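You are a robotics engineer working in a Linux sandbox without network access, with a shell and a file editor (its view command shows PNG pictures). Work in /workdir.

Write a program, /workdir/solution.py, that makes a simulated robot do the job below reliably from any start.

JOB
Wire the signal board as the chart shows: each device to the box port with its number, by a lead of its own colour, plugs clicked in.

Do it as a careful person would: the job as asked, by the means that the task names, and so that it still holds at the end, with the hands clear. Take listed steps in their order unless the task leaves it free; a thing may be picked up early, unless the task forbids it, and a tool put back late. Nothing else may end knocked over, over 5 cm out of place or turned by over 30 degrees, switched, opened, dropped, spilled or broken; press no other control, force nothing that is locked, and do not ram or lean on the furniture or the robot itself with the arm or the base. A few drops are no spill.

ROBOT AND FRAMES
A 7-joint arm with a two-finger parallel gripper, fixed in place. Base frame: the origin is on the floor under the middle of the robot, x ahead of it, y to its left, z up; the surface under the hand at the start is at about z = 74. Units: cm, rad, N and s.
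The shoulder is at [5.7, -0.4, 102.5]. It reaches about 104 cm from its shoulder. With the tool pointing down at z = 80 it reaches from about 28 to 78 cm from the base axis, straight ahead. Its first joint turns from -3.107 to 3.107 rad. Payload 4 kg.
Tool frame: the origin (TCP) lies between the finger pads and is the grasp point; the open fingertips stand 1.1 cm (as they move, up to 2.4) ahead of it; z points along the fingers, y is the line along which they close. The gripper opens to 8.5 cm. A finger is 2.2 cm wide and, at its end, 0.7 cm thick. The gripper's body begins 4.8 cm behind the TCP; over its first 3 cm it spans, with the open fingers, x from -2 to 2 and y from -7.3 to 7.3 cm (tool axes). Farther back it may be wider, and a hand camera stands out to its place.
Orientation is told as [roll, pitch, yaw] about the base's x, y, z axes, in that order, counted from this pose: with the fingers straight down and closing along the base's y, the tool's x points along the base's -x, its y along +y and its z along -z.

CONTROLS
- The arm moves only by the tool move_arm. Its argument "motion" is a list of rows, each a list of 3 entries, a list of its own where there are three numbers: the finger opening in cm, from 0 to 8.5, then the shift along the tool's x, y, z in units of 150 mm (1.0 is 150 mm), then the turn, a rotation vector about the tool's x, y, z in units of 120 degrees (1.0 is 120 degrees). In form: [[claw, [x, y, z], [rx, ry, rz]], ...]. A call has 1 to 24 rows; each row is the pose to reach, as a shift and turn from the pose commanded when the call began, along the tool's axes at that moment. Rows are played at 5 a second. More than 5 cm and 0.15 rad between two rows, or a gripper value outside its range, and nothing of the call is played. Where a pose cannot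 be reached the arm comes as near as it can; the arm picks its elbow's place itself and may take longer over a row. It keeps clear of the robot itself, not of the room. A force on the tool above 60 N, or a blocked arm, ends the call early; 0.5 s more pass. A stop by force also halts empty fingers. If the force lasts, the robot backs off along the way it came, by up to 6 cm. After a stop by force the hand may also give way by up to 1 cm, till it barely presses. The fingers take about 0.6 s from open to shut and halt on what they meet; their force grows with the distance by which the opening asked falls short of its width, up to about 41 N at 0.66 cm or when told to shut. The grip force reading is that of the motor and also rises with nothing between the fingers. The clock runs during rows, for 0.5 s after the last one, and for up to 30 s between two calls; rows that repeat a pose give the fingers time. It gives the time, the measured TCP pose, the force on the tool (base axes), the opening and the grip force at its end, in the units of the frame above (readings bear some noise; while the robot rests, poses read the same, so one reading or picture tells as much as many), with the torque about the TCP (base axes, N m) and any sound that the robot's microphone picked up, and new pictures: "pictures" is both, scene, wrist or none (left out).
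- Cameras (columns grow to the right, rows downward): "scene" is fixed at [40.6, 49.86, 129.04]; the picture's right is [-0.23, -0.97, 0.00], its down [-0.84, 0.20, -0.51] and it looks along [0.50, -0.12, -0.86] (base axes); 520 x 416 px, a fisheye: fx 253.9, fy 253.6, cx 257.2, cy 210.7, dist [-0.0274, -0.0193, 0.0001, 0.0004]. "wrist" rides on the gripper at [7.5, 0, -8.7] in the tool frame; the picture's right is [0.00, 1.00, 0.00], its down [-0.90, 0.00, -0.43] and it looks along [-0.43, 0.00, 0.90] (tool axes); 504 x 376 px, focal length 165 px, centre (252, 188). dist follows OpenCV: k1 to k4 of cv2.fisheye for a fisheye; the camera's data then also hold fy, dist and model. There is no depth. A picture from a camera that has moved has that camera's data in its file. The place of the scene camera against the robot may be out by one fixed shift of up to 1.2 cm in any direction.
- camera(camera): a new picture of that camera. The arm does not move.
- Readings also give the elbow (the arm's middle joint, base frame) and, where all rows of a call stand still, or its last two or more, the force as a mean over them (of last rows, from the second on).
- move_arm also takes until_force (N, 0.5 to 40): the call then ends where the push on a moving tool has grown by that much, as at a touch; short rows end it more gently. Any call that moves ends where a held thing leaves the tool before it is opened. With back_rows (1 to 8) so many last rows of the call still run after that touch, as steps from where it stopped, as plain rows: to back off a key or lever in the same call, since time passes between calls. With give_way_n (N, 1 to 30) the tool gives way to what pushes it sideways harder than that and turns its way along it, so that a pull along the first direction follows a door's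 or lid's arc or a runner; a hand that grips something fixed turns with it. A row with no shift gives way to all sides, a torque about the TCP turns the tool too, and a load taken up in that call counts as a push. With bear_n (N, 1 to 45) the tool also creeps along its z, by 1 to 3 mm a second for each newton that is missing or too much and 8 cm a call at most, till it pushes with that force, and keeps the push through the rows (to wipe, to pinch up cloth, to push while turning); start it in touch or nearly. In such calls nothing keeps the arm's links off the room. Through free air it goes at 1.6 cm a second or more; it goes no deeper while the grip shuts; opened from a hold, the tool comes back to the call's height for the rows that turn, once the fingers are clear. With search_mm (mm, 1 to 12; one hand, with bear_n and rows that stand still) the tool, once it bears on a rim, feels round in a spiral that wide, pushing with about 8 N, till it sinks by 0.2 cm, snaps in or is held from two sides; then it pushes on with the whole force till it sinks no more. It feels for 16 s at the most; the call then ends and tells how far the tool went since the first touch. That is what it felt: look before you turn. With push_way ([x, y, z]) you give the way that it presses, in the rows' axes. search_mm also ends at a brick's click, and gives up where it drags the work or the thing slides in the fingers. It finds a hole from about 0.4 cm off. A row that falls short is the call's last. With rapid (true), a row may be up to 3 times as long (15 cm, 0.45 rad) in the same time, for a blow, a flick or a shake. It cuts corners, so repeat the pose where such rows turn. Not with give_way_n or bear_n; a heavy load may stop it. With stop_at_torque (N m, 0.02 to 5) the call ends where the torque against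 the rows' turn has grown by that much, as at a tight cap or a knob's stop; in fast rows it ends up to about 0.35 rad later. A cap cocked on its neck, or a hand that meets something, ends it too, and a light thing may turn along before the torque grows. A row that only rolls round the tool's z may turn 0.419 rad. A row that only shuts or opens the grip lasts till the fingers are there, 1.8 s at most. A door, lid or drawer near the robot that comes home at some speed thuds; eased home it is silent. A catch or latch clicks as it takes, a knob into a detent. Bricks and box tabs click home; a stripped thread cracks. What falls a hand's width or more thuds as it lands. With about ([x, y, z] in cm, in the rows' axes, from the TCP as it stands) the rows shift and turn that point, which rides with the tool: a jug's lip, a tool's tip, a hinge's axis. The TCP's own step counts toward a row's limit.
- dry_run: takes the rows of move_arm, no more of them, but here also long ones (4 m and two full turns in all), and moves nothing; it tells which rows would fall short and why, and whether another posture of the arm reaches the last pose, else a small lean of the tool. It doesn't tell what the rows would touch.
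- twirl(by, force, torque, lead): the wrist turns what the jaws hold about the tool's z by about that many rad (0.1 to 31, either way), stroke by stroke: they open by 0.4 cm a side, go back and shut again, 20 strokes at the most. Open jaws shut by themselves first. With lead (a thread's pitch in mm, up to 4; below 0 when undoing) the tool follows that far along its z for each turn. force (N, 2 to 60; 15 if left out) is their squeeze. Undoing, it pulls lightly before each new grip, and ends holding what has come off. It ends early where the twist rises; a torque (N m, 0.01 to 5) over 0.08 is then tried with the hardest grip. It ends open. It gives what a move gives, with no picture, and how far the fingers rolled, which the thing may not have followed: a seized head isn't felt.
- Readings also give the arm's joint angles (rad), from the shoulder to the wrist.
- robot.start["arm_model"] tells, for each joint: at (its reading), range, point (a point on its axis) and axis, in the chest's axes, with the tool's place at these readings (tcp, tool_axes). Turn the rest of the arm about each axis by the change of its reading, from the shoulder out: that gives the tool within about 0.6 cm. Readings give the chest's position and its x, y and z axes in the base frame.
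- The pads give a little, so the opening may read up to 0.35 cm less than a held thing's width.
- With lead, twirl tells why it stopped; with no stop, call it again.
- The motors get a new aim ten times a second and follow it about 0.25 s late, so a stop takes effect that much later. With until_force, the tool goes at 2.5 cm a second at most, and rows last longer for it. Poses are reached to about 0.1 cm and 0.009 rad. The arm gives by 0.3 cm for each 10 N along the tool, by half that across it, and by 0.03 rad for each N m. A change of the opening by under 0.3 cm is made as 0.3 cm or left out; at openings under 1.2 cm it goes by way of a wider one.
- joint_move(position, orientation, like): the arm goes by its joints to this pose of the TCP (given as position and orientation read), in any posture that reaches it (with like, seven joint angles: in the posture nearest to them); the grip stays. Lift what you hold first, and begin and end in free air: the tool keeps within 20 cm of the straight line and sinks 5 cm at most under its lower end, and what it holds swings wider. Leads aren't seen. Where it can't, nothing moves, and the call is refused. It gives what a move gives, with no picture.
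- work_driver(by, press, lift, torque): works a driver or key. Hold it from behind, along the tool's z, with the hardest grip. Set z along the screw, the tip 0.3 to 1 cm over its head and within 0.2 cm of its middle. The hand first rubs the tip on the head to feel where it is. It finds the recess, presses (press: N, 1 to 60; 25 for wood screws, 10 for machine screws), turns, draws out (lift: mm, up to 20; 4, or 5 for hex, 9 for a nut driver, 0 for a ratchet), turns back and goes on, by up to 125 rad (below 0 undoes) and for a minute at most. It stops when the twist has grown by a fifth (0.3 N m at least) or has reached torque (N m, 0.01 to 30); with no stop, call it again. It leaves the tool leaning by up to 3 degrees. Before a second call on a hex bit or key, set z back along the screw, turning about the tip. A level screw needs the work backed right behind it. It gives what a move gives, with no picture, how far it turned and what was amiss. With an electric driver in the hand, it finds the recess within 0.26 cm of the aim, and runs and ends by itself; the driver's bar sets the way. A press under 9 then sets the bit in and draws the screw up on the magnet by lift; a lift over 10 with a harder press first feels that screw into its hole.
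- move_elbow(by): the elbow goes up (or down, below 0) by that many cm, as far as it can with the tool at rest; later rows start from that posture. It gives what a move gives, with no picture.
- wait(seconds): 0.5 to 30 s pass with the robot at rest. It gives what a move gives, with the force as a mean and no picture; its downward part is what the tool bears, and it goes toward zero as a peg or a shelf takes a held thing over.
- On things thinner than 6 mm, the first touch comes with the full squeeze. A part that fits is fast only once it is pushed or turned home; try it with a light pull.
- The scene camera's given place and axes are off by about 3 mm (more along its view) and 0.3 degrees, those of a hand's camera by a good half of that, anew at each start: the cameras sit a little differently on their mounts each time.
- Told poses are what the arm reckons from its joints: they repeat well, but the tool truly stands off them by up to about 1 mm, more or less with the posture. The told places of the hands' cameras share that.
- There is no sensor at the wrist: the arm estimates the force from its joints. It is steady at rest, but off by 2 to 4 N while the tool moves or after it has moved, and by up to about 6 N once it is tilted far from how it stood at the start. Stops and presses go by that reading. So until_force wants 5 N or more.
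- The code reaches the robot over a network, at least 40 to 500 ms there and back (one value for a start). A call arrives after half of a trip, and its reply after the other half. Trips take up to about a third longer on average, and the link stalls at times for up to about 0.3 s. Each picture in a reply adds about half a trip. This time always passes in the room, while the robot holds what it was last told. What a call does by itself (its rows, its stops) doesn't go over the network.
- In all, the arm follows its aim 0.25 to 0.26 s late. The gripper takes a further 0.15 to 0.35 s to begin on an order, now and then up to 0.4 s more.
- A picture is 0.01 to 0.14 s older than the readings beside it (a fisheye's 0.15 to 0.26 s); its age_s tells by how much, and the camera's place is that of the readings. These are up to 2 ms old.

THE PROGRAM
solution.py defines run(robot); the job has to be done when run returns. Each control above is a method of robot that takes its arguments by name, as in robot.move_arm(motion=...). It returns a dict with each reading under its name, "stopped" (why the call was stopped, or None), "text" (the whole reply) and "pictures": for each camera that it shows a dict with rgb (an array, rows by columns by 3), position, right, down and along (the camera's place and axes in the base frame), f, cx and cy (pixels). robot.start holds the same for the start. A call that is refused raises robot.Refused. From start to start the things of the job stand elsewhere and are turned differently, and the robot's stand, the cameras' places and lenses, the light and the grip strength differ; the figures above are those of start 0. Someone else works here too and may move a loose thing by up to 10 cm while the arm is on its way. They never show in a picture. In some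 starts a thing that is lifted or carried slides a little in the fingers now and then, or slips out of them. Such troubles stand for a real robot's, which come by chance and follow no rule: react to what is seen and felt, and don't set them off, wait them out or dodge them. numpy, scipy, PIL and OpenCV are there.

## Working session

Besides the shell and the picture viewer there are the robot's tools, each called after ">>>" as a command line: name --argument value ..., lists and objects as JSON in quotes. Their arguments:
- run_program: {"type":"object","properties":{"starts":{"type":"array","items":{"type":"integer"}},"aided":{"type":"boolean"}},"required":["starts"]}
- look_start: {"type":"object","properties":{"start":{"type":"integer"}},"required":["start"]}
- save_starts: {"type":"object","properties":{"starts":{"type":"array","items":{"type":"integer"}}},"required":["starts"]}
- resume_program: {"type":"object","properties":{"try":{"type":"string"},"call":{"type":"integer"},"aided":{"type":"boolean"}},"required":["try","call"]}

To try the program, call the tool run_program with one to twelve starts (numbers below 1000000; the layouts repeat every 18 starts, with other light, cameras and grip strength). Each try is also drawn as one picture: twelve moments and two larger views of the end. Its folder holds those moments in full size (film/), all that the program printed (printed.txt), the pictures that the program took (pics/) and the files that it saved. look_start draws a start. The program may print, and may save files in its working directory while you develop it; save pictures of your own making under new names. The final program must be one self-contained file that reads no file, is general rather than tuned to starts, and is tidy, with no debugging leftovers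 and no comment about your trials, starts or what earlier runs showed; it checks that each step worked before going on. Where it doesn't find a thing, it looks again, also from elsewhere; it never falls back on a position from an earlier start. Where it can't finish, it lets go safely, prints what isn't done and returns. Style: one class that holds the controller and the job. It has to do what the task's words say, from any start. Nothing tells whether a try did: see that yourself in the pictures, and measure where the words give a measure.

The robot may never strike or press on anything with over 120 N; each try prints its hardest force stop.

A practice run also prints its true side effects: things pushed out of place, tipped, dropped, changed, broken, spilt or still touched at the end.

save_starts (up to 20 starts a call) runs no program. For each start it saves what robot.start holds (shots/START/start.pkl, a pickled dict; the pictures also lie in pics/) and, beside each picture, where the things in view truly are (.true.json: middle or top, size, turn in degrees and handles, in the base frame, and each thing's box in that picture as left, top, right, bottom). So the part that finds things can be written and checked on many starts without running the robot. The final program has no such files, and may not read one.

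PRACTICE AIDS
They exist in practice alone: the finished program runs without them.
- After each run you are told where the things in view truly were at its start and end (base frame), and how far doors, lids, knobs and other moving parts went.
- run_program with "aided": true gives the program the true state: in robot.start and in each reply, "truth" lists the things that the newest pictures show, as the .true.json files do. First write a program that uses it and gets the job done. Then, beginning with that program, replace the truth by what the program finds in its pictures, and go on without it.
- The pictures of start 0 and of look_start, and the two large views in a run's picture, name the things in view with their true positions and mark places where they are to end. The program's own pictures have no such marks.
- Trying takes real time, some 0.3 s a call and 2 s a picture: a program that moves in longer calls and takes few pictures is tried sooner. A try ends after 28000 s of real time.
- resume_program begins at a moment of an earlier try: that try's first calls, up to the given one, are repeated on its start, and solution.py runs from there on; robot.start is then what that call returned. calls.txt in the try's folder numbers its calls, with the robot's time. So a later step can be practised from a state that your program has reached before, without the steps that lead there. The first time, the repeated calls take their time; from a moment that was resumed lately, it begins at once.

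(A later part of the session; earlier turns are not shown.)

>>> run_program --starts '[0,1,2,3,4,5,7,9,10,11,13,15]' --aided true

```text
start 0: the program ran to its end; ended at 1451 s after 702 calls; force stops 0; side effects: none; picture: runs/036_start0/film.png
truly, at the start (base frame, cm): yellow lead middle [69.1, 34.3, 74.3]; yellow plug middle [68.3, 24.2, 74.8], turned 111.0 degrees; yellow plug middle [71.7, 24.6, 74.8], turned 153.0 degrees; blue lead middle [43.0, 41.1, 74.3]; blue plug middle [38.2, 32.3, 74.8], turned 28.0 degrees; blue plug middle [41.4, 31.2, 74.8], turned 133.0 degrees; yellow lead middle [71.3, 43.4, 74.5]; yellow plug middle [70.0, 33.3, 74.8], turned -7.0 degrees; yellow plug middle [73.7, 33.5, 74.8], turned 5.0 degrees; blue lead middle [49.6, 42.2, 74.3]; blue plug middle [48.5, 32.2, 74.8], turned 50.0 degrees; blue plug middle [51.8, 32.4, 74.8], turned 155.0 degrees; red lead middle [40.3, 2.4, 74.3]; red plug middle [37.0, 12.0, 74.8], turned -144.0 degrees; red plug middle [40.4, 12.5, 74.8], turned -17.0 degrees; blue lead middle [70.0, -22.1, 74.3]
truly, at the end (base frame, cm): yellow lead middle [58.4, 16.6, 86.8]; yellow plug middle [51.3, 15.4, 79.6], turned 122.0 degrees; yellow plug middle [60.3, 11.2, 79.6], turned -47.0 degrees; blue lead middle [56.0, -3.2, 82.7]; blue plug middle [51.2, 2.8, 79.6], turned 121.0 degrees; blue plug middle [60.3, -5.6, 79.6], turned -68.0 degrees; yellow lead middle [56.5, 4.8, 85.6]; yellow plug middle [51.2, -1.4, 79.6], turned 122.0 degrees; yellow plug middle [60.3, 2.8, 79.6], turned -84.0 degrees; blue lead middle [54.0, 18.9, 84.3]; blue plug middle [51.2, 11.2, 79.6], turned 141.0 degrees; blue plug middle [60.3, 19.6, 79.6], turned -47.0 degrees; red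 lead middle [56.1, 10.9, 86.7]; red plug middle [51.3, 7.0, 79.6], turned -90.0 degrees; red plug middle [60.3, 6.9, 79.6], turned -130.0 degrees; blue lead middle [54.6, -11.0, 82.6]

start 1: the program ran to its end; ended at 1644 s after 817 calls; force stops 0; side effects: none; picture: runs/036_start1/film.png
truly, at the start (base frame, cm): yellow lead middle [62.1, 52.5, 74.3]; yellow plug middle [60.5, 42.5, 74.8], turned 110.0 degrees; yellow plug middle [63.9, 42.6, 74.8], turned 160.0 degrees; blue lead middle [40.1, 52.4, 74.3]; blue plug middle [37.8, 42.6, 74.8], turned 43.0 degrees; blue plug middle [41.2, 42.4, 74.8], turned 148.0 degrees; yellow lead middle [73.6, 54.6, 74.3]; yellow plug middle [72.8, 44.6, 74.8], turned 115.0 degrees; yellow plug middle [76.1, 44.9, 74.8], turned 164.0 degrees; blue lead middle [53.0, 56.3, 74.3]; blue plug middle [52.6, 46.2, 74.8], turned 54.0 degrees; blue plug middle [56.0, 46.7, 74.8], turned 159.0 degrees; red lead middle [37.6, 11.8, 74.3]; red plug middle [36.4, 21.9, 74.8], turned -156.0 degrees; red plug middle [39.8, 21.7, 74.8], turned -29.0 degrees; blue lead middle [62.6, -19.8, 74.3]
truly, at the end (base frame, cm): yellow lead middle [54.6, 27.1, 84.6]; yellow plug middle [51.3, 33.7, 79.6], turned 129.0 degrees; yellow plug middle [60.3, 25.5, 79.6], turned -99.0 degrees; blue lead middle [55.8, 35.8, 83.1]; blue plug middle [51.2, 29.6, 79.6], turned 91.0 degrees; blue plug middle [60.3, 33.8, 79.6], turned -53.0 degrees; yellow lead middle [59.5, 0.1, 84.3]; yellow plug middle [60.3, 8.5, 79.8], turned -146.0 degrees; yellow plug middle [51.3, 0.1, 79.7], turned -123.0 degrees; blue lead middle [54.6, 29.3, 82.9]; blue plug middle [51.3, 21.2, 79.6], turned 148.0 degrees; blue plug middle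 [60.3, 29.6, 79.6], turned -43.0 degrees; red lead middle [56.7, 21.3, 87.4]; red plug middle [60.2, 17.0, 79.6], turned -46.0 degrees; red plug middle [51.3, 17.0, 79.6], turned -145.0 degrees; blue lead middle [58.9, 11.3, 86.7]

start 2: the program ran to its end; ended at 1432 s after 648 calls; force stops 0; side effects: none; picture: runs/036_start2/film.png
truly, at the start (base frame, cm): yellow lead middle [62.5, 38.3, 74.3]; yellow plug middle [60.3, 28.5, 74.8], turned 107.0 degrees; yellow plug middle [63.7, 28.3, 74.8], turned 156.0 degrees; blue lead middle [40.4, 38.8, 74.3]; blue plug middle [40.6, 28.8, 74.8], turned 57.0 degrees; blue plug middle [43.9, 29.4, 74.8], turned 162.0 degrees; yellow lead middle [67.5, 42.0, 74.3]; yellow plug middle [67.8, 31.9, 74.8], turned 121.0 degrees; yellow plug middle [71.1, 32.5, 74.8], turned 170.0 degrees; blue lead middle [55.6, 36.5, 74.3]; blue plug middle [53.3, 26.7, 74.8], turned 43.0 degrees; blue plug middle [56.7, 26.5, 74.8], turned 148.0 degrees; red lead middle [37.2, -5.5, 74.3]; red plug middle [36.9, 4.7, 74.8], turned -161.0 degrees; red plug middle [40.2, 4.2, 74.8], turned -34.0 degrees; blue lead middle [62.0, -34.6, 74.3]
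truly, at the end (base frame, cm): yellow lead middle [58.2, 11.1, 87.6]; yellow plug middle [51.2, 10.4, 79.6], turned 141.0 degrees; yellow plug middle [60.3, 6.2, 79.6], turned -71.0 degrees; blue lead middle [56.5, 20.7, 82.3]; blue plug middle [51.3, 14.7, 79.6], turned 92.0 degrees; blue plug middle [60.3, 18.8, 79.6], turned -49.0 degrees; yellow lead middle [59.1, 17.4, 85.9]; yellow plug middle [51.2, 18.7, 79.6], turned 120.0 degrees; yellow plug middle [60.3, 10.4, 79.6], turned -44.0 degrees; blue lead middle [59.2, 9.5, 81.9]; blue plug middle [60.3, 14.5, 79.6], turned -124.0 degrees; blue plug middle [51.2, 6.1, 79.6], turned -89.0 degrees; red lead middle [55.7, 6.2, 86.4]; red plug middle [51.2, 2.0, 79.6], turned -88.0 degrees; red plug middle [60.3, 2.1, 79.6], turned -72.0 degrees; blue lead middle [58.3, -3.8, 86.4]

start 3: the program ran to its end; ended at 902 s after 648 calls; force stops 0; side effects: none; picture: runs/036_start3/film.png
truly, at the start (base frame, cm): yellow lead middle [70.6, 40.0, 75.1]; yellow plug middle [70.6, 30.1, 74.8], turned 35.0 degrees; yellow plug middle [73.7, 31.2, 74.8], turned -166.0 degrees; blue lead middle [43.1, 37.5, 74.3]; blue plug middle [37.3, 29.3, 74.8], turned 21.0 degrees; blue plug middle [40.4, 27.9, 74.8], turned 127.0 degrees; yellow lead middle [69.2, 47.4, 74.3]; yellow plug middle [66.1, 37.8, 74.8], turned 86.0 degrees; yellow plug middle [69.4, 37.3, 74.8], turned 161.0 degrees; blue lead middle [60.2, 46.8, 74.3]; blue plug middle [55.1, 38.1, 74.8], turned 26.0 degrees; blue plug middle [58.3, 36.9, 74.8], turned 131.0 degrees; red lead middle [41.7, 8.0, 74.3]; red plug middle [37.5, 17.1, 74.8], turned -146.0 degrees; red plug middle [40.7, 18.2, 74.8], turned -34.0 degrees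; blue lead middle [64.3, -15.4, 74.3]
truly, at the end (base frame, cm): yellow lead middle [70.6, 40.0, 75.1]; yellow plug middle [70.6, 30.1, 74.8], turned 35.0 degrees; yellow plug middle [73.7, 31.2, 74.8], turned -166.0 degrees; blue lead middle [55.9, 31.1, 84.2]; blue plug middle [60.3, 28.8, 79.6], turned -64.0 degrees; yellow lead middle [69.2, 47.4, 74.3]; yellow plug middle [66.1, 37.8, 74.8], turned 86.0 degrees; yellow plug middle [69.4, 37.3, 74.8], turned 161.0 degrees; blue lead middle [54.8, 23.2, 87.9]; blue plug middle [51.2, 16.2, 79.6], turned -136.0 degrees; blue plug middle [60.3, 24.7, 79.6], turned -45.0 degrees; red lead middle [41.7, 8.0, 74.3]; red plug middle [37.5, 17.1, 74.8], turned -80.0 degrees; red plug middle [40.7, 18.2, 74.8], turned -112.0 degrees; blue lead middle [64.3, -15.4, 74.3]; blue plug middle [67.0, -5.7, 74.8], turned -149.0 degrees

start 4: the program ran to its end; ended at 1352 s after 601 calls; force stops 0; side effects: none; picture: runs/036_start4/film.png
truly, at the start (base frame, cm): yellow lead middle [57.0, 43.5, 74.3]; yellow plug middle [55.3, 33.5, 74.8], turned 100.0 degrees; yellow plug middle [58.7, 33.5, 74.8], turned 161.0 degrees; blue lead middle [34.0, 33.6, 74.3]; blue plug middle [31.5, 23.8, 74.8], turned 42.0 degrees; blue plug middle [34.9, 23.6, 74.8], turned 147.0 degrees; yellow lead middle [69.9, 31.9, 74.3]; yellow plug middle [65.4, 22.8, 74.8], turned 93.0 degrees; yellow plug middle [68.7, 21.8, 74.8], turned 143.0 degrees; blue lead middle [49.9, 42.5, 74.3]; blue plug middle [48.5, 32.5, 74.8], turned 48.0 degrees; blue plug middle [51.9, 32.6, 74.8], turned 153.0 degrees; red lead middle [35.4, 5.5, 74.3]; red plug middle [34.0, 15.6, 74.8], turned -155.0 degrees; red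 plug middle [37.4, 15.4, 74.8], turned -29.0 degrees; blue lead middle [62.4, -22.6, 74.3]
truly, at the end (base frame, cm): yellow lead middle [54.1, 22.5, 86.1]; yellow plug middle [46.2, 23.8, 79.6], turned 131.0 degrees; yellow plug middle [55.3, 15.4, 79.6], turned -48.0 degrees; blue lead middle [52.3, 24.8, 81.5]; blue plug middle [46.3, 19.6, 79.6], turned 88.0 degrees; yellow lead middle [53.5, 17.0, 86.2]; yellow plug middle [46.3, 15.4, 79.6], turned 141.0 degrees; yellow plug middle [55.3, 11.2, 79.6], turned -32.0 degrees; blue lead middle [52.2, 18.5, 82.1]; blue plug middle [46.3, 11.2, 79.6], turned -84.0 degrees; red lead middle [50.8, 11.3, 86.4]; red plug middle [46.2, 7.0, 79.6], turned -92.0 degrees; red plug middle [55.3, 7.1, 79.6], turned -114.0 degrees; blue lead middle [49.9, -2.7, 82.5]; blue plug middle [55.3, -5.5, 79.6], turned -114.0 degrees; blue plug middle [46.2, 2.8, 79.6], turned 156.0 degrees

start 5: the program ran to its end; ended at 717 s after 326 calls; force stops 0; side effects: none; picture: runs/036_start5/film.png
truly, at the start (base frame, cm): yellow lead middle [76.0, 39.7, 74.3]; yellow plug middle [76.4, 29.6, 74.8], turned 119.0 degrees; yellow plug middle [79.7, 30.3, 74.8], turned 163.0 degrees; blue lead middle [55.4, 44.6, 74.3]; blue plug middle [48.9, 36.9, 74.8], turned 16.0 degrees; blue plug middle [51.8, 35.2, 74.8], turned 121.0 degrees; yellow lead middle [72.7, 47.6, 74.5]; yellow plug middle [73.2, 37.5, 74.8], turned -168.0 degrees; yellow plug middle [76.6, 38.2, 74.8], turned -160.0 degrees; blue lead middle [62.6, 50.9, 74.3]; blue plug middle [64.1, 41.0, 74.8], turned 65.0 degrees; blue plug middle [67.3, 42.0, 74.8], turned 170.0 degrees; red lead middle [52.5, 7.0, 74.3]; red plug middle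 [48.9, 16.4, 74.8], turned -130.0 degrees; red plug middle [52.2, 17.1, 74.8], turned -14.0 degrees; blue lead middle [72.5, -23.0, 74.3]
truly, at the end (base frame, cm): yellow lead middle [72.4, 39.2, 74.3]; yellow plug middle [76.2, 30.1, 74.8], turned -157.0 degrees; yellow plug middle [79.4, 31.5, 74.8], turned -171.0 degrees; blue lead middle [65.6, 31.0, 83.8]; blue plug middle [61.2, 24.6, 79.6], turned 102.0 degrees; yellow lead middle [68.8, 27.3, 86.4]; yellow plug middle [61.2, 28.8, 79.6], turned 107.0 degrees; blue lead middle [64.5, 24.3, 83.9]; blue plug middle [61.2, 16.2, 79.6], turned 146.0 degrees; red lead middle [52.9, 0.8, 74.3]; red plug middle [49.9, 10.7, 74.8], turned -42.0 degrees; red plug middle [54.7, 10.8, 74.8], turned -10.0 degrees; blue lead middle [72.5, -23.0, 74.3]; blue plug middle [70.5, -13.0, 74.8], turned -74.0 degrees; blue plug middle [73.9, -13.0, 74.8], turned -48.0 degrees; yellow lead middle [65.2, -24.5, 74.3]

start 7: the program ran to its end; ended at 698 s after 320 calls; force stops 0; side effects: none; picture: runs/036_start7/film.png
truly, at the start (base frame, cm): yellow lead middle [72.0, 33.5, 74.3]; yellow plug middle [70.3, 23.5, 74.8], turned 100.0 degrees; yellow plug middle [73.7, 23.5, 74.8], turned 161.0 degrees; blue lead middle [53.8, 34.4, 74.3]; blue plug middle [55.5, 24.5, 74.8], turned 66.0 degrees; blue plug middle [58.7, 25.7, 74.8], turned 171.0 degrees; yellow lead middle [82.5, 28.8, 74.3]; yellow plug middle [79.6, 19.1, 74.8], turned 103.0 degrees; yellow plug middle [83.0, 18.7, 74.8], turned 153.0 degrees; blue lead middle [64.4, 33.8, 74.3]; blue plug middle [63.4, 23.8, 74.8], turned 50.0 degrees; blue plug middle [66.8, 24.1, 74.8], turned 156.0 degrees; red lead middle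 [51.1, -3.6, 74.3]; red plug middle [49.1, 6.3, 74.8], turned -151.0 degrees; red plug middle [52.5, 6.4, 74.8], turned -25.0 degrees; blue lead middle [79.5, -30.3, 74.8]
truly, at the end (base frame, cm): blue plug middle [55.5, 24.5, 74.8], turned 66.0 degrees; yellow plug middle [79.6, 19.1, 74.8], turned 103.0 degrees; yellow plug middle [83.0, 18.7, 74.8], turned 153.0 degrees; red lead middle [51.1, -3.6, 74.3]; red plug middle [49.1, 6.3, 74.8], turned -151.0 degrees; red plug middle [52.5, 6.4, 74.8], turned -25.0 degrees; blue lead middle [63.9, -14.5, 84.6]; blue plug middle [70.3, -15.7, 79.6], turned 115.0 degrees; blue plug middle [61.2, -7.3, 79.6], turned 98.0 degrees; yellow lead middle [66.0, -39.8, 74.3]; yellow plug middle [63.6, -30.2, 74.8], turned -55.0 degrees; yellow plug middle [65.5, -29.9, 74.8], turned -4.0 degrees; blue lead middle [68.9, -16.9, 81.7]; blue plug middle [61.2, -15.6, 79.6], turned -101.0 degrees; blue plug middle [70.3, -19.8, 79.6], turned 31.0 degrees; yellow lead middle [68.4, -17.6, 87.8]

start 9: the program ran to its end; ended at 1601 s after 811 calls; force stops 0; side effects: none; picture: runs/036_start9/film.png
truly, at the start (base frame, cm): yellow lead middle [61.7, 43.2, 74.3]; yellow plug middle [60.0, 33.3, 74.8], turned 110.0 degrees; yellow plug middle [63.4, 33.3, 74.8], turned 159.0 degrees; blue lead middle [41.5, 40.5, 74.3]; blue plug middle [40.9, 30.5, 74.8], turned 53.0 degrees; blue plug middle [44.3, 30.9, 74.8], turned 158.0 degrees; yellow lead middle [71.8, 36.8, 74.3]; yellow plug middle [67.4, 27.7, 74.8], turned 93.0 degrees; yellow plug middle [70.7, 26.8, 74.8], turned 143.0 degrees; blue lead middle [50.9, 42.1, 74.3]; blue plug middle [51.6, 32.1, 74.8], turned 60.0 degrees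; blue plug middle [54.9, 32.9, 74.8], turned 166.0 degrees; red lead middle [36.1, 7.0, 74.3]; red plug middle [38.3, 16.9, 74.8], turned 173.0 degrees; red plug middle [41.5, 15.6, 74.8], turned -61.0 degrees; blue lead middle [62.1, -29.0, 74.3]
truly, at the end (base frame, cm): yellow lead middle [59.1, 22.7, 86.0]; yellow plug middle [60.3, 15.5, 79.6], turned -48.0 degrees; blue plug middle [60.3, 23.8, 79.6], turned -58.0 degrees; yellow lead middle [58.2, 16.5, 87.2]; yellow plug middle [60.3, 11.2, 79.6], turned -60.0 degrees; blue lead middle [54.5, 19.4, 84.0]; blue plug middle [51.3, 11.2, 79.6], turned 145.0 degrees; blue plug middle [60.3, 19.6, 79.6], turned -61.0 degrees; red lead middle [57.1, 10.5, 88.0]; red plug middle [60.3, 7.1, 79.6], turned -78.0 degrees; red plug middle [51.3, 7.1, 79.6], turned 169.0 degrees; blue lead middle [50.6, -4.2, 82.7]; blue plug middle [41.9, -7.0, 75.3], turned 140.0 degrees; blue plug middle [51.2, 2.8, 79.6], turned 137.0 degrees; yellow lead middle [58.5, -3.7, 81.9]; yellow plug middle [51.2, -9.8, 79.6], turned -88.0 degrees

start 10: the program ran to its end; ended at 1091 s after 570 calls; force stops 0; side effects: sb blue7 lead a is still touched; picture: runs/036_start10/film.png
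truly, at the start (base frame, cm): yellow lead middle [74.9, 30.9, 74.3]; yellow plug middle [71.9, 21.2, 74.8], turned 99.0 degrees; yellow plug middle [75.2, 20.8, 74.8], turned 143.0 degrees; blue lead middle [53.5, 40.0, 74.3]; blue plug middle [52.0, 30.1, 74.8], turned 48.0 degrees; blue plug middle [55.4, 30.2, 74.8], turned 153.0 degrees; yellow lead middle [75.4, 40.4, 74.4]; yellow plug middle [74.7, 30.3, 74.8], turned -39.0 degrees; yellow plug middle [78.2, 30.7, 74.8], turned 14.0 degrees; blue lead middle [60.7, 37.0, 74.3]; blue plug middle [58.7, 27.2, 74.8], turned 45.0 degrees; blue plug middle [62.0, 27.1, 74.8], turned 150.0 degrees; red lead middle [45.7, -10.0, 74.3]; red plug middle [44.7, -0.1, 74.8], turned -162.0 degrees; red plug middle [48.1, -0.3, 74.8], turned -72.0 degrees; blue lead middle [67.9, -36.1, 74.3]
truly, at the end (base frame, cm): yellow lead middle [62.3, 16.8, 82.8]; yellow plug middle [56.2, 18.8, 79.6], turned 96.0 degrees; blue lead middle [61.9, 21.0, 84.3]; blue plug middle [56.3, 14.7, 79.6], turned 98.0 degrees; yellow lead middle [63.1, 11.2, 87.5]; yellow plug middle [56.3, 10.3, 79.6], turned 150.0 degrees; blue lead middle [62.7, 6.4, 83.7]; blue plug middle [56.3, 6.1, 79.6], turned -98.0 degrees; red lead middle [60.5, 5.4, 86.9]; red plug middle [56.2, 2.0, 79.6], turned -92.0 degrees; blue lead middle [67.9, -36.1, 74.3]; blue plug middle [65.2, -26.3, 74.8], turned -70.0 degrees; blue plug middle [68.6, -26.0, 74.8], turned -44.0 degrees; yellow lead middle [58.9, -7.1, 83.9]; blue lead middle [76.5, -32.9, 77.0]; blue plug middle [74.3, -23.9, 81.8], turned -3.0 degrees

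start 11: the program ran to its end; ended at 1714 s after 783 calls; force stops 0; side effects: none; picture: runs/036_start11/film.png
truly, at the start (base frame, cm): yellow lead middle [78.9, 37.0, 74.3]; yellow plug middle [73.6, 28.4, 74.8], turned 88.0 degrees; yellow plug middle [76.7, 27.1, 74.8], turned 137.0 degrees; blue lead middle [55.6, 48.7, 74.5]; blue plug middle [48.8, 41.1, 74.8], turned 146.0 degrees; blue plug middle [51.8, 39.5, 74.8], turned 147.0 degrees; yellow lead middle [74.8, 45.0, 74.3]; yellow plug middle [68.5, 37.0, 74.8], turned 81.0 degrees; yellow plug middle [71.5, 35.4, 74.8], turned 131.0 degrees; blue lead middle [60.4, 47.1, 74.8]; blue plug middle [61.5, 37.6, 74.8], turned 0.0 degrees; blue plug middle [64.5, 38.2, 74.9], turned 13.0 degrees; red lead middle [40.2, 1.8, 74.3]; red plug middle [42.1, 11.7, 74.8], turned 162.0 degrees; red plug middle [45.3, 10.5, 74.8], turned 163.0 degrees; blue lead middle [76.4, -16.7, 74.3]
truly, at the end (base frame, cm): yellow lead middle [61.7, 7.3, 88.9]; yellow plug middle [65.3, 7.8, 79.6], turned -68.0 degrees; yellow plug middle [56.2, 3.7, 79.6], turned -130.0 degrees; blue lead middle [61.1, 30.3, 82.1]; blue plug middle [56.2, 24.6, 79.6], turned 94.0 degrees; blue plug middle [65.3, 28.8, 79.6], turned -49.0 degrees; yellow lead middle [63.2, 21.2, 87.6]; yellow plug middle [56.3, 20.4, 79.6], turned 158.0 degrees; yellow plug middle [65.3, 16.2, 79.6], turned -71.0 degrees; blue lead middle [59.6, 24.3, 83.1]; blue plug middle [56.3, 16.2, 79.6], turned 146.0 degrees; blue plug middle [65.3, 24.7, 79.6], turned -63.0 degrees; red lead middle [60.9, 16.2, 86.5]; red plug middle [56.2, 12.0, 79.6], turned -90.0 degrees; red plug middle [65.3, 12.0, 79.6], turned -112.0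 degrees; blue lead middle [63.4, 0.7, 87.0]

start 13: the program ran to its end; ended at 1458 s after 719 calls; force stops 0; side effects: none; picture: runs/036_start13/film.png
truly, at the start (base frame, cm): yellow lead middle [58.4, 38.3, 75.0]; yellow plug middle [60.6, 28.7, 74.8], turned -165.0 degrees; yellow plug middle [63.8, 29.6, 74.8], turned -167.0 degrees; blue lead middle [33.4, 47.2, 74.3]; blue plug middle [35.4, 37.4, 74.8], turned 68.0 degrees; blue plug middle [38.6, 38.6, 74.8], turned 173.0 degrees; yellow lead middle [62.1, 51.6, 74.3]; yellow plug middle [63.6, 41.5, 74.8], turned 128.0 degrees; yellow plug middle [66.8, 42.6, 74.8], turned 177.0 degrees; blue lead middle [56.0, 46.9, 74.3]; blue plug middle [54.4, 37.0, 74.8], turned 60.0 degrees; blue plug middle [57.8, 37.0, 74.8], turned 175.0 degrees; red lead middle [34.0, -2.3, 74.3]; red plug middle [32.3, 7.6, 74.8], turned -152.0 degrees; red plug middle [35.7, 7.6, 74.8], turned -26.0 degrees; blue lead middle [56.6, -23.1, 74.3]
truly, at the end (base frame, cm): yellow lead middle [53.8, 27.4, 87.2]; yellow plug middle [46.2, 28.7, 79.6], turned 122.0 degrees; yellow plug middle [55.3, 20.4, 79.6], turned -91.0 degrees; blue lead middle [51.1, 30.5, 82.3]; blue plug middle [46.2, 24.6, 79.6], turned 87.0 degrees; blue plug middle [55.3, 28.9, 79.6], turned -57.0 degrees; yellow lead middle [49.9, 15.2, 83.3]; yellow plug middle [46.2, 20.4, 79.6], turned 157.0 degrees; yellow plug middle [55.3, 16.3, 79.6], turned -40.0 degrees; blue lead middle [49.7, 24.2, 82.9]; blue plug middle [46.2, 16.2, 79.6], turned 133.0 degrees; blue plug middle [55.3, 24.6, 79.6], turned -45.0 degrees; red lead middle [50.7, 16.3, 86.7]; red plug middle [46.2, 12.1, 79.6], turned -85.0 degrees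; red plug middle [55.3, 12.1, 79.6], turned -97.0 degrees; blue lead middle [53.5, 5.8, 87.8]

start 15: the program ran to its end; ended at 1833 s after 928 calls; force stops 0; side effects: none; picture: runs/036_start15/film.png
truly, at the start (base frame, cm): yellow lead middle [77.0, 38.5, 74.3]; yellow plug middle [75.3, 28.5, 74.8], turned 100.0 degrees; yellow plug middle [78.7, 28.5, 74.8], turned 161.0 degrees; blue lead middle [61.4, 40.4, 74.3]; blue plug middle [56.8, 31.5, 74.8], turned 29.0 degrees; blue plug middle [60.0, 30.5, 74.8], turned 134.0 degrees; yellow lead middle [82.9, 28.7, 74.3]; blue lead middle [69.7, 40.7, 74.3]; blue plug middle [67.3, 30.9, 74.8], turned 43.0 degrees; blue plug middle [70.7, 30.6, 74.8], turned 148.0 degrees; red lead middle [52.5, 4.0, 74.3]; red plug middle [53.4, 14.1, 74.8], turned -167.0 degrees; red plug middle [56.7, 13.2, 74.8], turned -41.0 degrees; blue lead middle [76.9, -36.5, 74.3]; blue plug middle [75.1, -26.6, 74.8], turned -75.0 degrees; blue plug middle [78.5, -26.5, 74.8], turned -49.0 degrees
truly, at the end (base frame, cm): yellow lead middle [74.9, 10.8, 84.6]; yellow plug middle [66.3, 10.4, 79.6], turned 142.0 degrees; yellow plug middle [75.3, 6.2, 79.6], turned -94.0 degrees; blue lead middle [71.1, 21.1, 84.0]; blue plug middle [66.3, 14.6, 79.6], turned 98.0 degrees; blue plug middle [75.3, 18.8, 79.6], turned -92.0 degrees; yellow lead middle [70.0, -0.3, 85.7]; yellow plug middle [75.3, -2.2, 79.6], turned -102.0 degrees; yellow plug middle [66.2, -6.4, 79.6], turned -102.0 degrees; blue lead middle [74.1, 7.1, 82.0]; blue plug middle [75.3, 14.6, 79.8], turned -105.0 degrees; blue plug middle [66.3, 6.1, 79.7], turned -122.0 degrees; red lead middle [70.9, 6.0, 86.7]; red plug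 middle [66.2, 2.0, 79.6], turned -86.0 degrees; red plug middle [75.3, 2.0, 79.6], turned -115.0 degrees; blue lead middle [73.8, -4.3, 87.9]
```

```bash
cd /workdir && python3 sm.py 036
```

```text
== start 0 
 w0@26/52s pick d1:1/3 B(-7.3 9 h123 p-28) p0:2/3 
 w1@76/158s HEARD pop call 77 pick d3:1/2 B(-6.6 -1 h159 p-29) p1:1/3 looked #20 
 w2@128/269s pick d0:1/3 B(-6.5 11 h149 p-39)crude set B(-11.5 15 h138 p-22) p2:2/3 
 w3@192/400s pick set d2:2/3 B(-12.8 7 h132 p-19) !fingers met something beside plug#34 B(-12.9 7 h133 p-16)crude !fingers met something beside plug#36 B(-12.7 7 h131 p-15) !fingers met something beside plug#38 B(-12.7 7 h131 p-15)crude !fingers met something beside plug#40 B:none#40 unseen bend -1.0 #40 HEARD pop call 277 d2:2/8 B(-9.2 2 h143 p-26) p3:1/3 looked #44 
 w4@323/669s pick d4:1/2 B(-10.9 -2 h-116 p-10) e p4:1/6 
 w5@376/779s pick(crude) set d6:1/2 B(-7.5 -18 h171 p-22) p5:2/3 
 w6@439/908s pick d8:1/3 B(-9.0 -1 h148 p-29) p6:2/3 
 w7@492/1018s pick(crude) HEARD pop call 505 d5:2/3 B:none#84 unseen bend 0 #84 HEARD pop call 561 d5:1/2 B:none#96 unseen bend 0 #96 HEARD pop call 603 d5:1/2 B(-13.6 -8 h91 p0) p7:1/3 looked #100 
 w8@644/1319s pick(crude) d7:2/2 B(-6.6 -3 h-166 p-37) p8:2/3 looked #107
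== start 1 
 w0@26/52s pick set d1:1/3 B(-8.4 8 h134 p-25) p0:1/3 
 w1@87/172s pick(crude) set d3:1/3 B(-7.3 -0 h152 p-31) p1:2/6 
 w2@157/309s pick(crude) set d0:1/2 B:none#47 unseen bend -1.0 #47 HEARD pop call 241 d0:1/3 B(-6.5 10 h145 p-42) p2:2/3 looked #51 
 w3@285/556s pick e d2:1/3 B(-7.3 4 h144 p-31) p3:1/4 looked #59 
 w4@341/671s pick(crude) !fingers met something beside plug#62 !fingers met something beside plug#64 set d4:1/10 NOCLICK !plug did not click in#68 set d4:1/2 B(-2.6 -8 h-157 p0) p4:1/3 
 w5@459/928s pick d6:1/2 B(-6.3 1 h-161 p-47) p5:1/3 
 w6@513/1042s pick(crude) e play failed: [ 54.25 -21.04  77.8 ] [-0.7   1.01 -0.03  1.28 -0.48  1.2   2.35] ["out of reach, approached as  set d8:1/3 B:none#102 tail(-1 11 17) HEARD pop call 597 d8:1/2 B:none#120 tail(-7 9 13) HEARD pop call 651 d8:1/2 B(-10.1 -15 h-122 p-15) p6:1/3 looked #124 
 w7@689/1372s pick e d5:1/2 B(-8.8 -13 h147 p-35) p7:2/4 
 w8@743/1490s pick(crude) set d7:3/3 B(-6.4 -7 h-153 p-37) e p8:1/3 looked #139
== start 2 
 w0@26/56s pick d1:1/3 B(-11.6 5 h160 p-24) p0:1/3 
 w1@73/157s pick e d3:1/2 B(-7.5 14 h-169 p-31) play failed: [45.66 12.85 89.55] [ 0.58  0.28  0.24  2.17  0.06  0.37 -0.04] ['stopped in row 8: the held thin !t tool; commanded pose is now measured one#18 B(-8.9 11 h-145 p-29) p1:1/2 
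 w2@133/279s pick(crude) set d0:1/2 B(-6.8 8 h144 p-40)crude set B(-11.4 16 h131 p-14) p2:1/2 
 w3@208/444s pick(crude) set d2:1/3 B(-6.7 -3 h-179 p-43) p3:1/2 looked #39 
 w4@276/599s pick d4:1/2 B(-7.5 13 h165 p-37) p4:2/3 
 w5@328/713s e pick e d6:1/2 B(-11.4 2 h-176 p-27) p5:1/3 
 w6@378/824s pick e d8:1/2 B(-11.2 -6 h-174 p-23) p6:1/3 
 w7@427/934s pick d5:1/2 B(-7.0 3 h-154 p-38) p7:2/4 
 w8@482/1058s pick(crude) set d7:2/8 e B:none#83 unseen bend 1.0 #83 HEARD pop call 569 d7:2/10 NOCLICK !plug did not click in#83 set d7:1/2 B(-3.7 -6 h168 p-60) p8:1/3 looked #89
== start 3 
 w0@26/54s pick d1:1/3 B(-7.4 10 h128 p-26) p0:1/3 
 w1@73/155s pick(crude) pick(crude) pick(crude) pick(crude) !no blue lead could be found#26 pick(crude) set e d3:1/2 e e e e e B(-6.6 -5 h-178 p-44) e p1:2/3 
 w2@179/361s e pick(crude) e e e e e e e e e e e e pick(crude) e e e e e e e e e e e e pick(crude) e e e e e e e e e e e e pick(crude) e e e e e e e e e e e e !no yellow lead could be found#41 pick(crude) e e e e e e e e e e e e pick(crude) e e e e e e e e e e e e pick(crude) e e e e e e e e e e e e pick(crude) e e e e e e e e e e e e !no yellow lead could be found#45 pick(crude) e e e e e e e e e e e e pick(crude) e e e e e e e e e e e e pick(crude) e e e e e e e e e e e e pick(crude) e e e e e e e e e e e e !no yellow lead could be found#49 pick(crude) e e e e e e e e e e e e pick(crude) e e e e e e e e e e e e pick(crude) e e e e e e e e e e e e pick(crude) e e e e e e e e e e e e !no yellow lead could be found#53 pick(crude) e e e e e e e e e e e e pick(crude) e e e e e e e e e e e e pick(crude) e e e e e e e e e e e e pick(crude) e e e e e e e e e e e e !no yellow lead could be found#57 pick(crude) e e e e e e e e e e e e pick(crude) e e e e e e e e e e e e pick(crude) e e e e e e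 e e e e e e pick(crude) e e e e e e e e e e e e !no yellow lead could be found#61 pick(crude) e e e e e e e e e e e e pick(crude) e e e e e e e e e e e e pick(crude) e e e e e e e e e e e e pick(crude) e e e e e e e e e e e e !no yellow lead could be found#65 pick(crude) e e e e e e e e e e e e pick(crude) e e e e e e e e e e e e pick(crude) e e e e e e e e e e e e pick(crude) e e e e e e e e e e e e !no yellow lead could be found#69 GAVE UP
== start 4 
 w0@26/58s pick d1:1/3 B(-9.0 14 h108 p-24) p0:2/3 
 w1@75/166s pick e d3:1/2 B(-9.4 14 h-168 p-25) p1:2/4 
 w2@126/275s pick(crude) set d0:1/3 B(-6.3 11 h139 p-43)crude !fingers met something beside plug#25 B(-6.3 11 h140 p-41)crude set B(-10.1 17 h125 p-16) p2:1/2 
 w3@213/473s pick(crude) set d2:1/3 B:none#53 unseen bend -1.0 #53 HEARD pop call 299 d2:1/2 B(-7.5 1 h163 p-37) p3:1/3 looked #57 
 w4@337/745s pick e d4:1/2 B(-9.7 7 h-147 p-24) e p4:2/4 
 w5@392/866s pick e d6:1/2 B(-11.5 -4 h-141 p-24) e p5:2/3 
 w6@443/980s pick e d8:1/3 B(-8.2 -0 h142 p-33) p6:1/3 
 w7@493/1093s pick d5:1/2 B(-7.0 -8 h146 p-40) p7:2/3 
 w8@545/1215s pick e d7:1/3 B(-7.0 -4 h-171 p-41) p8:1/3 looked #85
== start 5 e 
 w0@27/57s pick(crude) set d1:1/3 B(-8.3 9 h133 p-28) p0:2/3 
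 w1@91/202s pick(crude) e set d3:1/3 B(-7.1 0 h142 p-37) p1:1/3 
 w2@158/348s pick(crude) !fingers did not close on plug alone#27 set set d0:1/3 B(-9.1 10 h144 p-24) p2:1/3 
 w3@246/541s pick !fingers met something beside plug#40 !fingers met something beside plug#42 !fingers met something beside plug#44 !fingers met something beside plug#46 !fingers met something beside plug#48 !fingers met something beside plug#50 !fingers met something beside plug#52 !fingers met something beside plug#54 GAVE UP
== start 7 
 w0@26/58s pick(crude) set d7:1/3 B(-9.2 -14 h-109 p-7) p8:1/4 
 w1@90/200s pick !fingers met something beside plug#19 set d5:1/2 B(-12.4 -10 h163 p-26) p7:2/5 
 w2@173/373s pick(crude) set d8:1/4 B(-6.7 -13 h-134 p-38) p6:2/4 
 w3@242/526s pick(crude) !fingers did not close on plug alone#39 !fingers met something beside plug#41 !fingers met something beside plug#43 !fingers met something beside plug#45 !fingers did not close on plug alone#47 !fingers met something beside plug#49 !fingers met something beside plug#51 !fingers met something beside plug#53 GAVE UP
== start 9 
 w0@26/51s pick d1:1/2 B(-7.1 5 h141 p-39) p0:2/6 
 w1@77/152s pick d3:1/3 B:none#34 unseen bend -1.0 #34 HEARD pop call 146 d3:1/2 B(-7.0 -3 h159 p-40) p1:2/3 looked #38 
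 w2@186/354s pick(crude) set d0:1/2 B(-7.2 14 h129 p-27)crude set B(-9.9 17 h127 p-21) p2:2/4 
 w3@266/518s pick(crude) set d2:3/3 B(-6.9 1 h157 p-40) p3:1/2 looked #57 
 w4@338/663s pick(crude) !fingers met something beside plug#61 set d4:1/6 B(-6.9 -9 h171 p-44) p4:2/3 
 w5@418/821s pick d6:1/3 B(-8.0 7 h148 p-38) p5:2/3 
 w6@471/927s pick e e d8:1/2 B(-10.4 -8 h-161 p-26) p6:2/3 
 w7@523/1033s pick d5:1/3 B:none#97 unseen bend -1.0 #97 HEARD pop call 588 d5:1/3 B(-10.8 -11 h156 p-29) p7:8/10 NOCLICK !plug did not click in#99 set B(-9.5 -6 h151 p-36) p7:1(s0.39)/10 NOCLICK !plug did not click in#101 e set B(-10.7 -12 h-156 p-25) p7:2/10 NOCLICK !plug did not click in#103 set B(-10.1 -7 h-178 p-46) p7:2/10 NOCLICK !plug did not click in#105 set B:none#105 unseen bend -1.0 #105 HEARD pop call 762 d5:1/3 B(-7.3 -12 h-146 p-40) p7:2/10 NOCLICK !plug did not click in#107 set STOPPED
== start 10 
 w0@26/50s pick d1:1/3 B(-7.2 4 h153 p-39) p0:1/4 
 w1@74/145s pick(crude) set d3:1/4 B(-7.1 14 h-163 p-36) p1:1/3 
 w2@139/278s pick(crude) set d0:1/3 B(-12.3 22 h108 p0) p2:1/3 
 w3@214/423s pick(crude) set d2:2/4 B(-9.6 2 h160 p-27) p3:1/3 looked #42 
 w4@286/571s pick play failed: [47.91 -3.8  90.  ] [-1.02  0.57 -0.7   2.   -0.4   0.65  1.76] ['stopped in row 7: the held thin !t tool; commanded pose is now measured one#46 d4:1/2 B(-6.9 8 h-157 p-42) p4:2/3 
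 w5@353/698s pick e d6:1/2 B(-8.9 -0 h-164 p-34) p5:1/3 
 w6@404/801s pick d8:1/2 B(-6.5 2 h125 p-36)crude set e B(-11.5 -7 h168 p-25) p6:1/4 
 w7@485/958s pick(crude) e e !plug is out of reach#74 e e !plug is out of reach#76 e e !plug is out of reach#78 e e !plug is out of reach#80 e e !plug is out of reach#82 e e !plug is out of reach#84 e e !plug is out of reach#86 e e e e e e e e !there is no place to lay plug#88 e e e e e e e e !there is no place to lay plug#88 GAVE UP
== start 11 
 w0@26/57s pick(crude) set d1:1/3 B(-6.6 3 h167 p-25)crude set B(-10.2 10 h136 p-21) p0:1/3 
 w1@103/227s pick(crude) set !fingers met something beside plug#23 !fingers met something beside plug#25 set d3:1/3 B(-7.0 -8 h-166 p-41) p1:2/7 
 w2@212/449s pick d0:1/3 B(-7.0 5 h-168 p-46) p2:1/3 
 w3@264/562s pick(crude) set d2:1/4 B(-6.7 3 h156 p-33) p3:2/3 e looked #49 
 w4@336/728s pick d4:1/2 B(-10.2 9 h-159 p-24) p4:1/3 
 w5@386/837s pick(crude) e set d6:1/4 B(-14.0 -9 h-125 p0) p5:1/10 NOCLICK !plug did not click in#68 set B(-7.1 -2 h-175 p-35) !pin did not find socket#70 set B(-6.3 -3 h-169 p-49) p5:1/3 
 w6@563/1207s pick d8:1/2 B(-10.8 -1 h143 p-31) p6:1/3 
 w7@613/1324s pick !fingers met something beside plug#81 !fingers met something beside plug#83 set d5:2/6 B(-6.6 4 h-160 p-42) p7:2/3 
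 w8@703/1531s pick(crude) set !fingers met something beside plug#95 d7:1/3 B(-7.9 -22 h-177 p-9) p8:1/3 e looked #101
== start 13 
 w0@26/52s pick d1:1/2 B(-6.7 3 h169 p-22)crude set B(-10.4 8 h144 p-25) p0:2/3 
 w1@94/187s pick(crude) set d3:1/2 B(-7.8 -0 h151 p-31) p1:2/3 
 w2@158/319s pick(crude) set e d0:1/2 B(-6.3 6 h145 p-48)crude set B(-11.4 8 h174 p-32) p2:2/3 
 w3@239/491s pick(crude) set d2:1/2 B:none#58 unseen bend -1.0 #58 HEARD pop call 323 e d2:1/2 B(-7.2 3 h169 p-23) p3:2/4 looked #62 
 w4@366/741s pick e e d4:4/7 e B(-9.8 7 h-147 p-25) p4:10(s-0.27)/3 
 w5@448/893s e pick e d6:1/3 B(-10.6 -3 h-145 p-25) e p5:2/4 
 w6@503/1004s pick d8:1/2 B(-9.4 -8 h-164 p-35) e p6:2/5 
 w7@556/1114s pick d5:1/2 B(-6.6 -15 h157 p-49) p7:1/3 
 w8@609/1224s pick(crude) set e e d7:1/2 B(-5.0 -19 h-167 p-16)crude set B(-6.1 -21 h-162 p0)crude set B(-6.0 -21 h-162 p0)crude set B(-6.9 -21 h-164 p0) p8:1/2 looked #100
== start 15 
 w0@26/50s pick(crude) set d1:1/3 B(-7.3 0 h-171 p-39) p0:1/3 
 w1@91/173s pick(crude) set d3:4/3 B(-6.8 16 h176 p-43) p1:1/4 
 w2@166/317s pick d0:1/3 B(-6.9 6 h-172 p-42) p2:1/3 
 w3@217/416s pick(crude) set d2:1/4 B(-6.6 -1 h169 p-43) p3:1/3 looked #42 
 w4@285/557s pick d4:1/3 B(-7.5 10 h-163 p-35) p4:2/3 
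 w5@337/654s pick(crude) HEARD pop call 344 !fingers did not close on plug alone#51 HEARD pop call 350 play failed: [75.03 19.77 98.92] [ 0.35  0.67  0.07  1.22  0.04  0.72 -0.18] ['stopped in row 9: the held thin !t tool; commanded pose is now measured one#51 pick(crude) set d6:1/3 B(-7.0 2 h-157 p-39) p5:2/3 looked #59 
 w6@418/836s pick(crude) d8:2/3 B(-7.8 -8 h-137 p0)crude set B:none#83 tail(-21 3 -3) HEARD pop call 506 d8:1/3 B(-7.7 -11 h165 p-6)crude set B(-12.4 -9 h-165 p10)crude set B(-11.5 -19 h-139 p0) p6:2/4 looked #91 
 w7@577/1139s pick(crude) set d5:4/3 B(-7.4 -16 h158 p-36) p7:1/3 
 w8@649/1290s pick(crude) set d7:1/10 NOCLICK !plug did not click in#104 set d7:1/10 NOCLICK !plug did not click in#106 set d7:1/10 NOCLICK !plug did not click in#108 set d7:12(s0.95)/10 NOCLICK !plug did not click in#110 set e !pin did not find socket#112 set !fingers did not close on plug alone#114 !fingers did not close on plug alone#116 STOPPED
```

View /workdir/runs/036_start4/film.png

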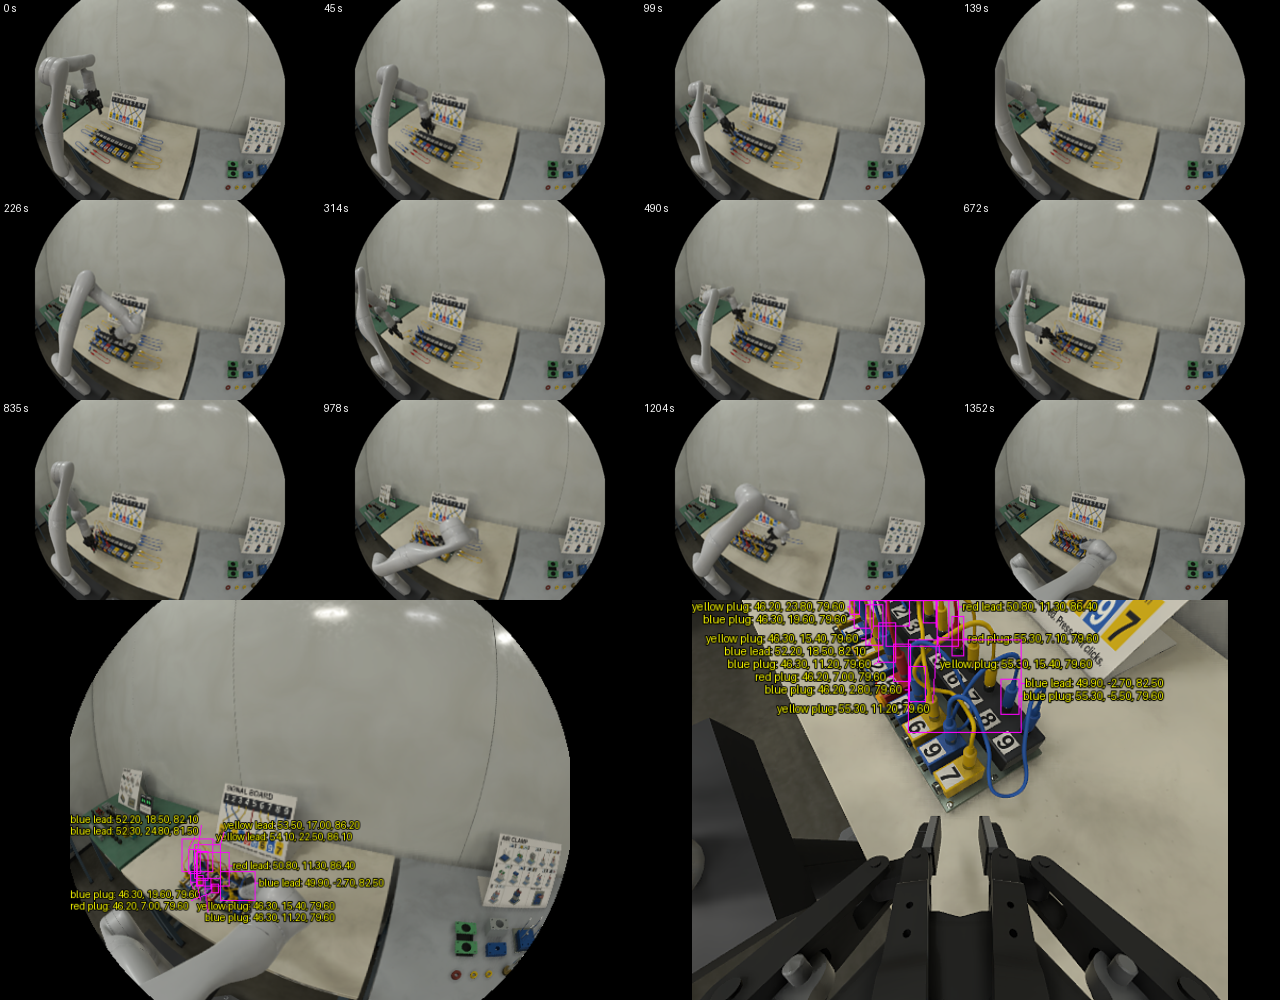

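```bash
cd /workdir && cat shots.py; sed -n '/CHECKPOINT w1/,$p' runs/036_start3/log.txt | cut -c1-170 | head -60
```

```text
from off import *
# shots.py run scale cols ids...
j,shots,D=load(sys.argv[1]); ims=[]
for k in sys.argv[4:]:
    im=bright(shots[int(k)])[:300].copy(); cv2.putText(im,k,(5,20),0,0.6,(255,0,255),2); ims.append(im)
save('s',ims,int(sys.argv[3]),float(sys.argv[2]))
[  155  206] CHECKPOINT w1 call 73
[  155  206] insertion ('device', 3) 145.0 1.35 #13
[  160  210] chosen blue [ 4.09 26.4  -3.2 ] -110.0 False -1.0 #14
[  168  219] chosen blue [ 4.08 26.6  -3.2 ] -110.0 False -1.0 #17
[  176  228] chosen blue [ 4.08 26.61 -3.2 ] -110.0 False -1.0 #20
[  184  237] chosen blue [ 4.07 26.55 -3.2 ] -110.0 False -1.0 #23
[  192  246] TROUBLE no blue lead could be found #26
[  196  248] insertion ('device', 3) 145.0 1.35 #26
[  196  249] chosen blue [ 4.05 26.59 -3.2 ] -110.0 False -1.0 #26
[  200  256] measured [ 4.05 26.54  0.8 ] [-110.53    0.  ] 0.73 #28
[  210  262] closing #28
[  212  264] grip 1.57 38.2 [-0.65  0.15  2.21] [0.9  0.2  0.38] [25.   12.    9.    0.35  0.    2.9   2.15] [-102.82   24.47    9.91] #28
[  228  291] set down [-9.15 30.   -3.2 ] 100.0 0.0 4.34 #28
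[  228  292] insertion ('device', 3) 145.0 1.35 #28
[  235  303] measured [-9.49 29.8   0.8 ] [49.64 -0.  ] 0.99 #30
[  245  310] closing #30
[  247  311] grip 1.51 37.3 [-0.59  0.01  1.87] [ 0.64 -0.    0.77] [50.    0.    0.    0.62 -0.1   2.9   1.24] [49.31 50.02  0.11] #30
[  248  314] insertion ('device', 3) 145.0 1.44 #30
[  259  331] hanging #30
[  260  332] elbow [ 1.03  0.2   0.88  1.62  2.95 -1.4  -1.7 ] -> [ 1.03  0.2   0.88  1.62  2.95 -1.4  -1.7 ] [0. 0. 0.] 1.0s
[  275  355] PECKS ('device', 3) 0.09 [-0.29] [0. 0.] #30
[  278  359] PUSH True -0.55/9 -1.01/8 [0.01 0.07] [0. 0.] #30
[  285  364] elbow [ 1.79  0.96  1.33  2.04  2.68 -0.6  -0.97] -> [ 1.72  0.83  1.15  2.04  3.04 -0.54 -1.32] [ 0.06 -0.01 -0.06] 2.4s
[  286  365] elbow [ 1.72  0.83  1.15  2.04  3.04 -0.54 -1.32] -> [ 1.72  0.83  1.15  2.04  3.04 -0.54 -1.32] [ 0.   -0.01  0.  ] 1.0s
[  310  382] elbow [ 1.05  1.13  1.86  2.24  2.12 -1.54 -2.4 ] -> [ 0.95  0.48  1.17  2.24  2.52 -0.86 -3.  ] [-0.05 -0.02  0.05] 3.0s
[  314  386] elbow [ 1.33  0.73  1.45  2.17  2.28 -1.11 -3.06] -> [ 1.33  0.73  1.44  2.17  2.28 -1.11 -3.06] [0.01 0.   0.  ] 1.8s
[  319  390] elbow [ 1.01  0.52  1.38  2.32  2.49 -0.88 -2.33] -> [ 0.26  0.24  0.29  2.3   3.04 -0.67 -3.03] [-0.02  0.04  0.04] 3.4s
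[  322  393] measured [-6.57 -5.23  2.23] [-178.59  -44.83] 0.94 #35
[  322  393] FREE END [-9.72 -6.8 ] (array([-6.57, -5.23,  2.23]), array([-178.59,  -44.83]), True) | unseen bend 0 #35
[  325  395] elbow [ 1.3   0.52  1.31  2.27  2.48 -0.9  -2.68] -> [ 1.    0.33  0.81  2.27  2.77 -0.73 -3.06] [ 0.01 -0.01  0.01] 3.0s
[  330  398] closing #35
[  332  400] grip 1.51 37.8 [0.53 0.02 2.18] [-0.8 -0.   0.6] [-37.     0.     0.     0.62  -0.1    2.9    4.34] [1.47 7.62 0.  ] #35
[  333  402] insertion ('port', 1) -90.0 0.43 #35
[  353  431] PECKS ('port', 1) -0.03 [-0.04, -0.34] [-0.25  0.  ] #35
[  357  436] PUSH True -0.47/7 -0.68/14 -1.09/11 [-0.02  0.22] [0.   0.13] #35
[  361  440] CHECKPOINT w2 call 179
[  361  441] insertion ('device', 0) 130.0 1.09 #35
[  369  447] elbow [ 1.78  0.53  1.24  1.95  2.53 -0.96 -2.63] -> [ 1.38  0.34  0.6   1.94  2.92 -0.81 -3.04] [ 0.    0.01 -0.01] 2.9s
[  371  451] chosen yellow [14.88 26.4  -3.2 ] -100.0 False -1.0 #37
[  375  453] elbow [ 1.24  0.72  0.95  1.49  2.48 -1.11 -2.7 ] -> [ 0.93  0.59  0.36  1.48  2.9  -0.96 -3.02] [ 0.04  0.02 -0.02] 3.7s
[  376  454] elbow [ 0.93  0.59  0.36  1.48  2.9  -0.96 -3.02] -> [ 0.93  0.59  0.36  1.48  2.9  -0.96 -3.02] [-0.02 -0.01 -0.03] 1.0s
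[  377  454] elbow [ 0.93  0.59  0.36  1.48  2.9  -0.96 -3.02] -> [ 0.93  0.59  0.36  1.48  2.9  -0.96 -3.02] [0.   0.01 0.  ] 1.1s
[  378  455] elbow [ 0.93  0.59  0.36  1.48  2.9  -0.96 -3.02] -> [ 0.93  0.59  0.36  1.48  2.9  -0.96 -3.02] [0.   0.   0.01] 1.1s
[  379  456] elbow [ 0.93  0.59  0.36  1.48  2.9  -0.96 -3.02] -> [ 0.93  0.59  0.36  1.48  2.9  -0.96 -3.02] [ 0.    0.   -0.01] 1.0s
[  380  457] elbow [ 0.93  0.59  0.36  1.48  2.9  -0.96 -3.02] -> [ 0.93  0.59  0.36  1.48  2.9  -0.96 -3.02] [0. 0. 0.] 1.0s
[  381  458] elbow [ 0.93  0.59  0.36  1.48  2.9  -0.96 -3.02] -> [ 0.93  0.59  0.36  1.48  2.9  -0.96 -3.02] [0. 0. 0.] 1.1s
[  382  458] elbow [ 0.93  0.59  0.36  1.48  2.9  -0.96 -3.02] -> [ 0.93  0.59  0.36  1.48  2.9  -0.96 -3.02] [0. 0. 0.] 1.0s
[  383  459] elbow [ 0.93  0.59  0.36  1.48  2.9  -0.96 -3.02] -> [ 0.93  0.59  0.36  1.48  2.9  -0.96 -3.02] [0. 0. 0.] 1.0s
[  384  460] elbow [ 0.93  0.59  0.36  1.48  2.9  -0.96 -3.02] -> [ 0.93  0.59  0.36  1.48  2.9  -0.96 -3.02] [0. 0. 0.] 1.1s
[  385  460] elbow [ 0.93  0.59  0.36  1.48  2.9  -0.96 -3.02] -> [ 0.93  0.59  0.36  1.48  2.9  -0.96 -3.02] [0. 0. 0.] 1.0s
[  386  461] elbow [ 0.93  0.59  0.36  1.48  2.9  -0.96 -3.02] -> [ 0.93  0.59  0.36  1.48  2.9  -0.96 -3.02] [0. 0. 0.] 1.1s
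[  388  465] chosen yellow [15.07 26.41 -3.2 ] -100.0 False -1.0 #38
[  392  467] elbow [ 0.91  0.76  0.66  1.26  2.65 -1.13 -2.86] -> [ 0.73  0.7   0.29  1.25  2.93 -1.07 -3.04] [-0.01  0.02  0.02] 3.5s
[  393  467] elbow [ 0.73  0.7   0.29  1.25  2.93 -1.07 -3.04] -> [ 0.73  0.7   0.29  1.25  2.93 -1.07 -3.04] [-0.01  0.   -0.01] 1.0s
[  394  468] elbow [ 0.73  0.7   0.29  1.25  2.93 -1.07 -3.04] -> [ 0.73  0.7   0.29  1.25  2.93 -1.07 -3.04] [0.   0.   0.01] 1.1s
[  395  469] elbow [ 0.73  0.7   0.29  1.25  2.93 -1.07 -3.04] -> [ 0.73  0.7   0.29  1.25  2.93 -1.07 -3.04] [0. 0. 0.] 1.1s
[  396  469] elbow [ 0.73  0.7   0.29  1.25  2.93 -1.07 -3.04] -> [ 0.73  0.7   0.29  1.25  2.93 -1.07 -3.04] [0.01 0.   0.  ] 1.1s
[  397  470] elbow [ 0.73  0.7   0.29  1.25  2.93 -1.07 -3.04] -> [ 0.73  0.7   0.29  1.25  2.93 -1.07 -3.04] [-0.01  0.    0.  ] 1.0s
[  398  471] elbow [ 0.73  0.7   0.29  1.25  2.93 -1.07 -3.04] -> [ 0.73  0.7   0.29  1.25  2.93 -1.07 -3.04] [0.01 0.   0.  ] 1.1s
[  399  471] elbow [ 0.73  0.7   0.29  1.25  2.93 -1.07 -3.04] -> [ 0.73  0.7   0.29  1.25  2.93 -1.07 -3.04] [-0.01  0.    0.  ] 1.0s
```

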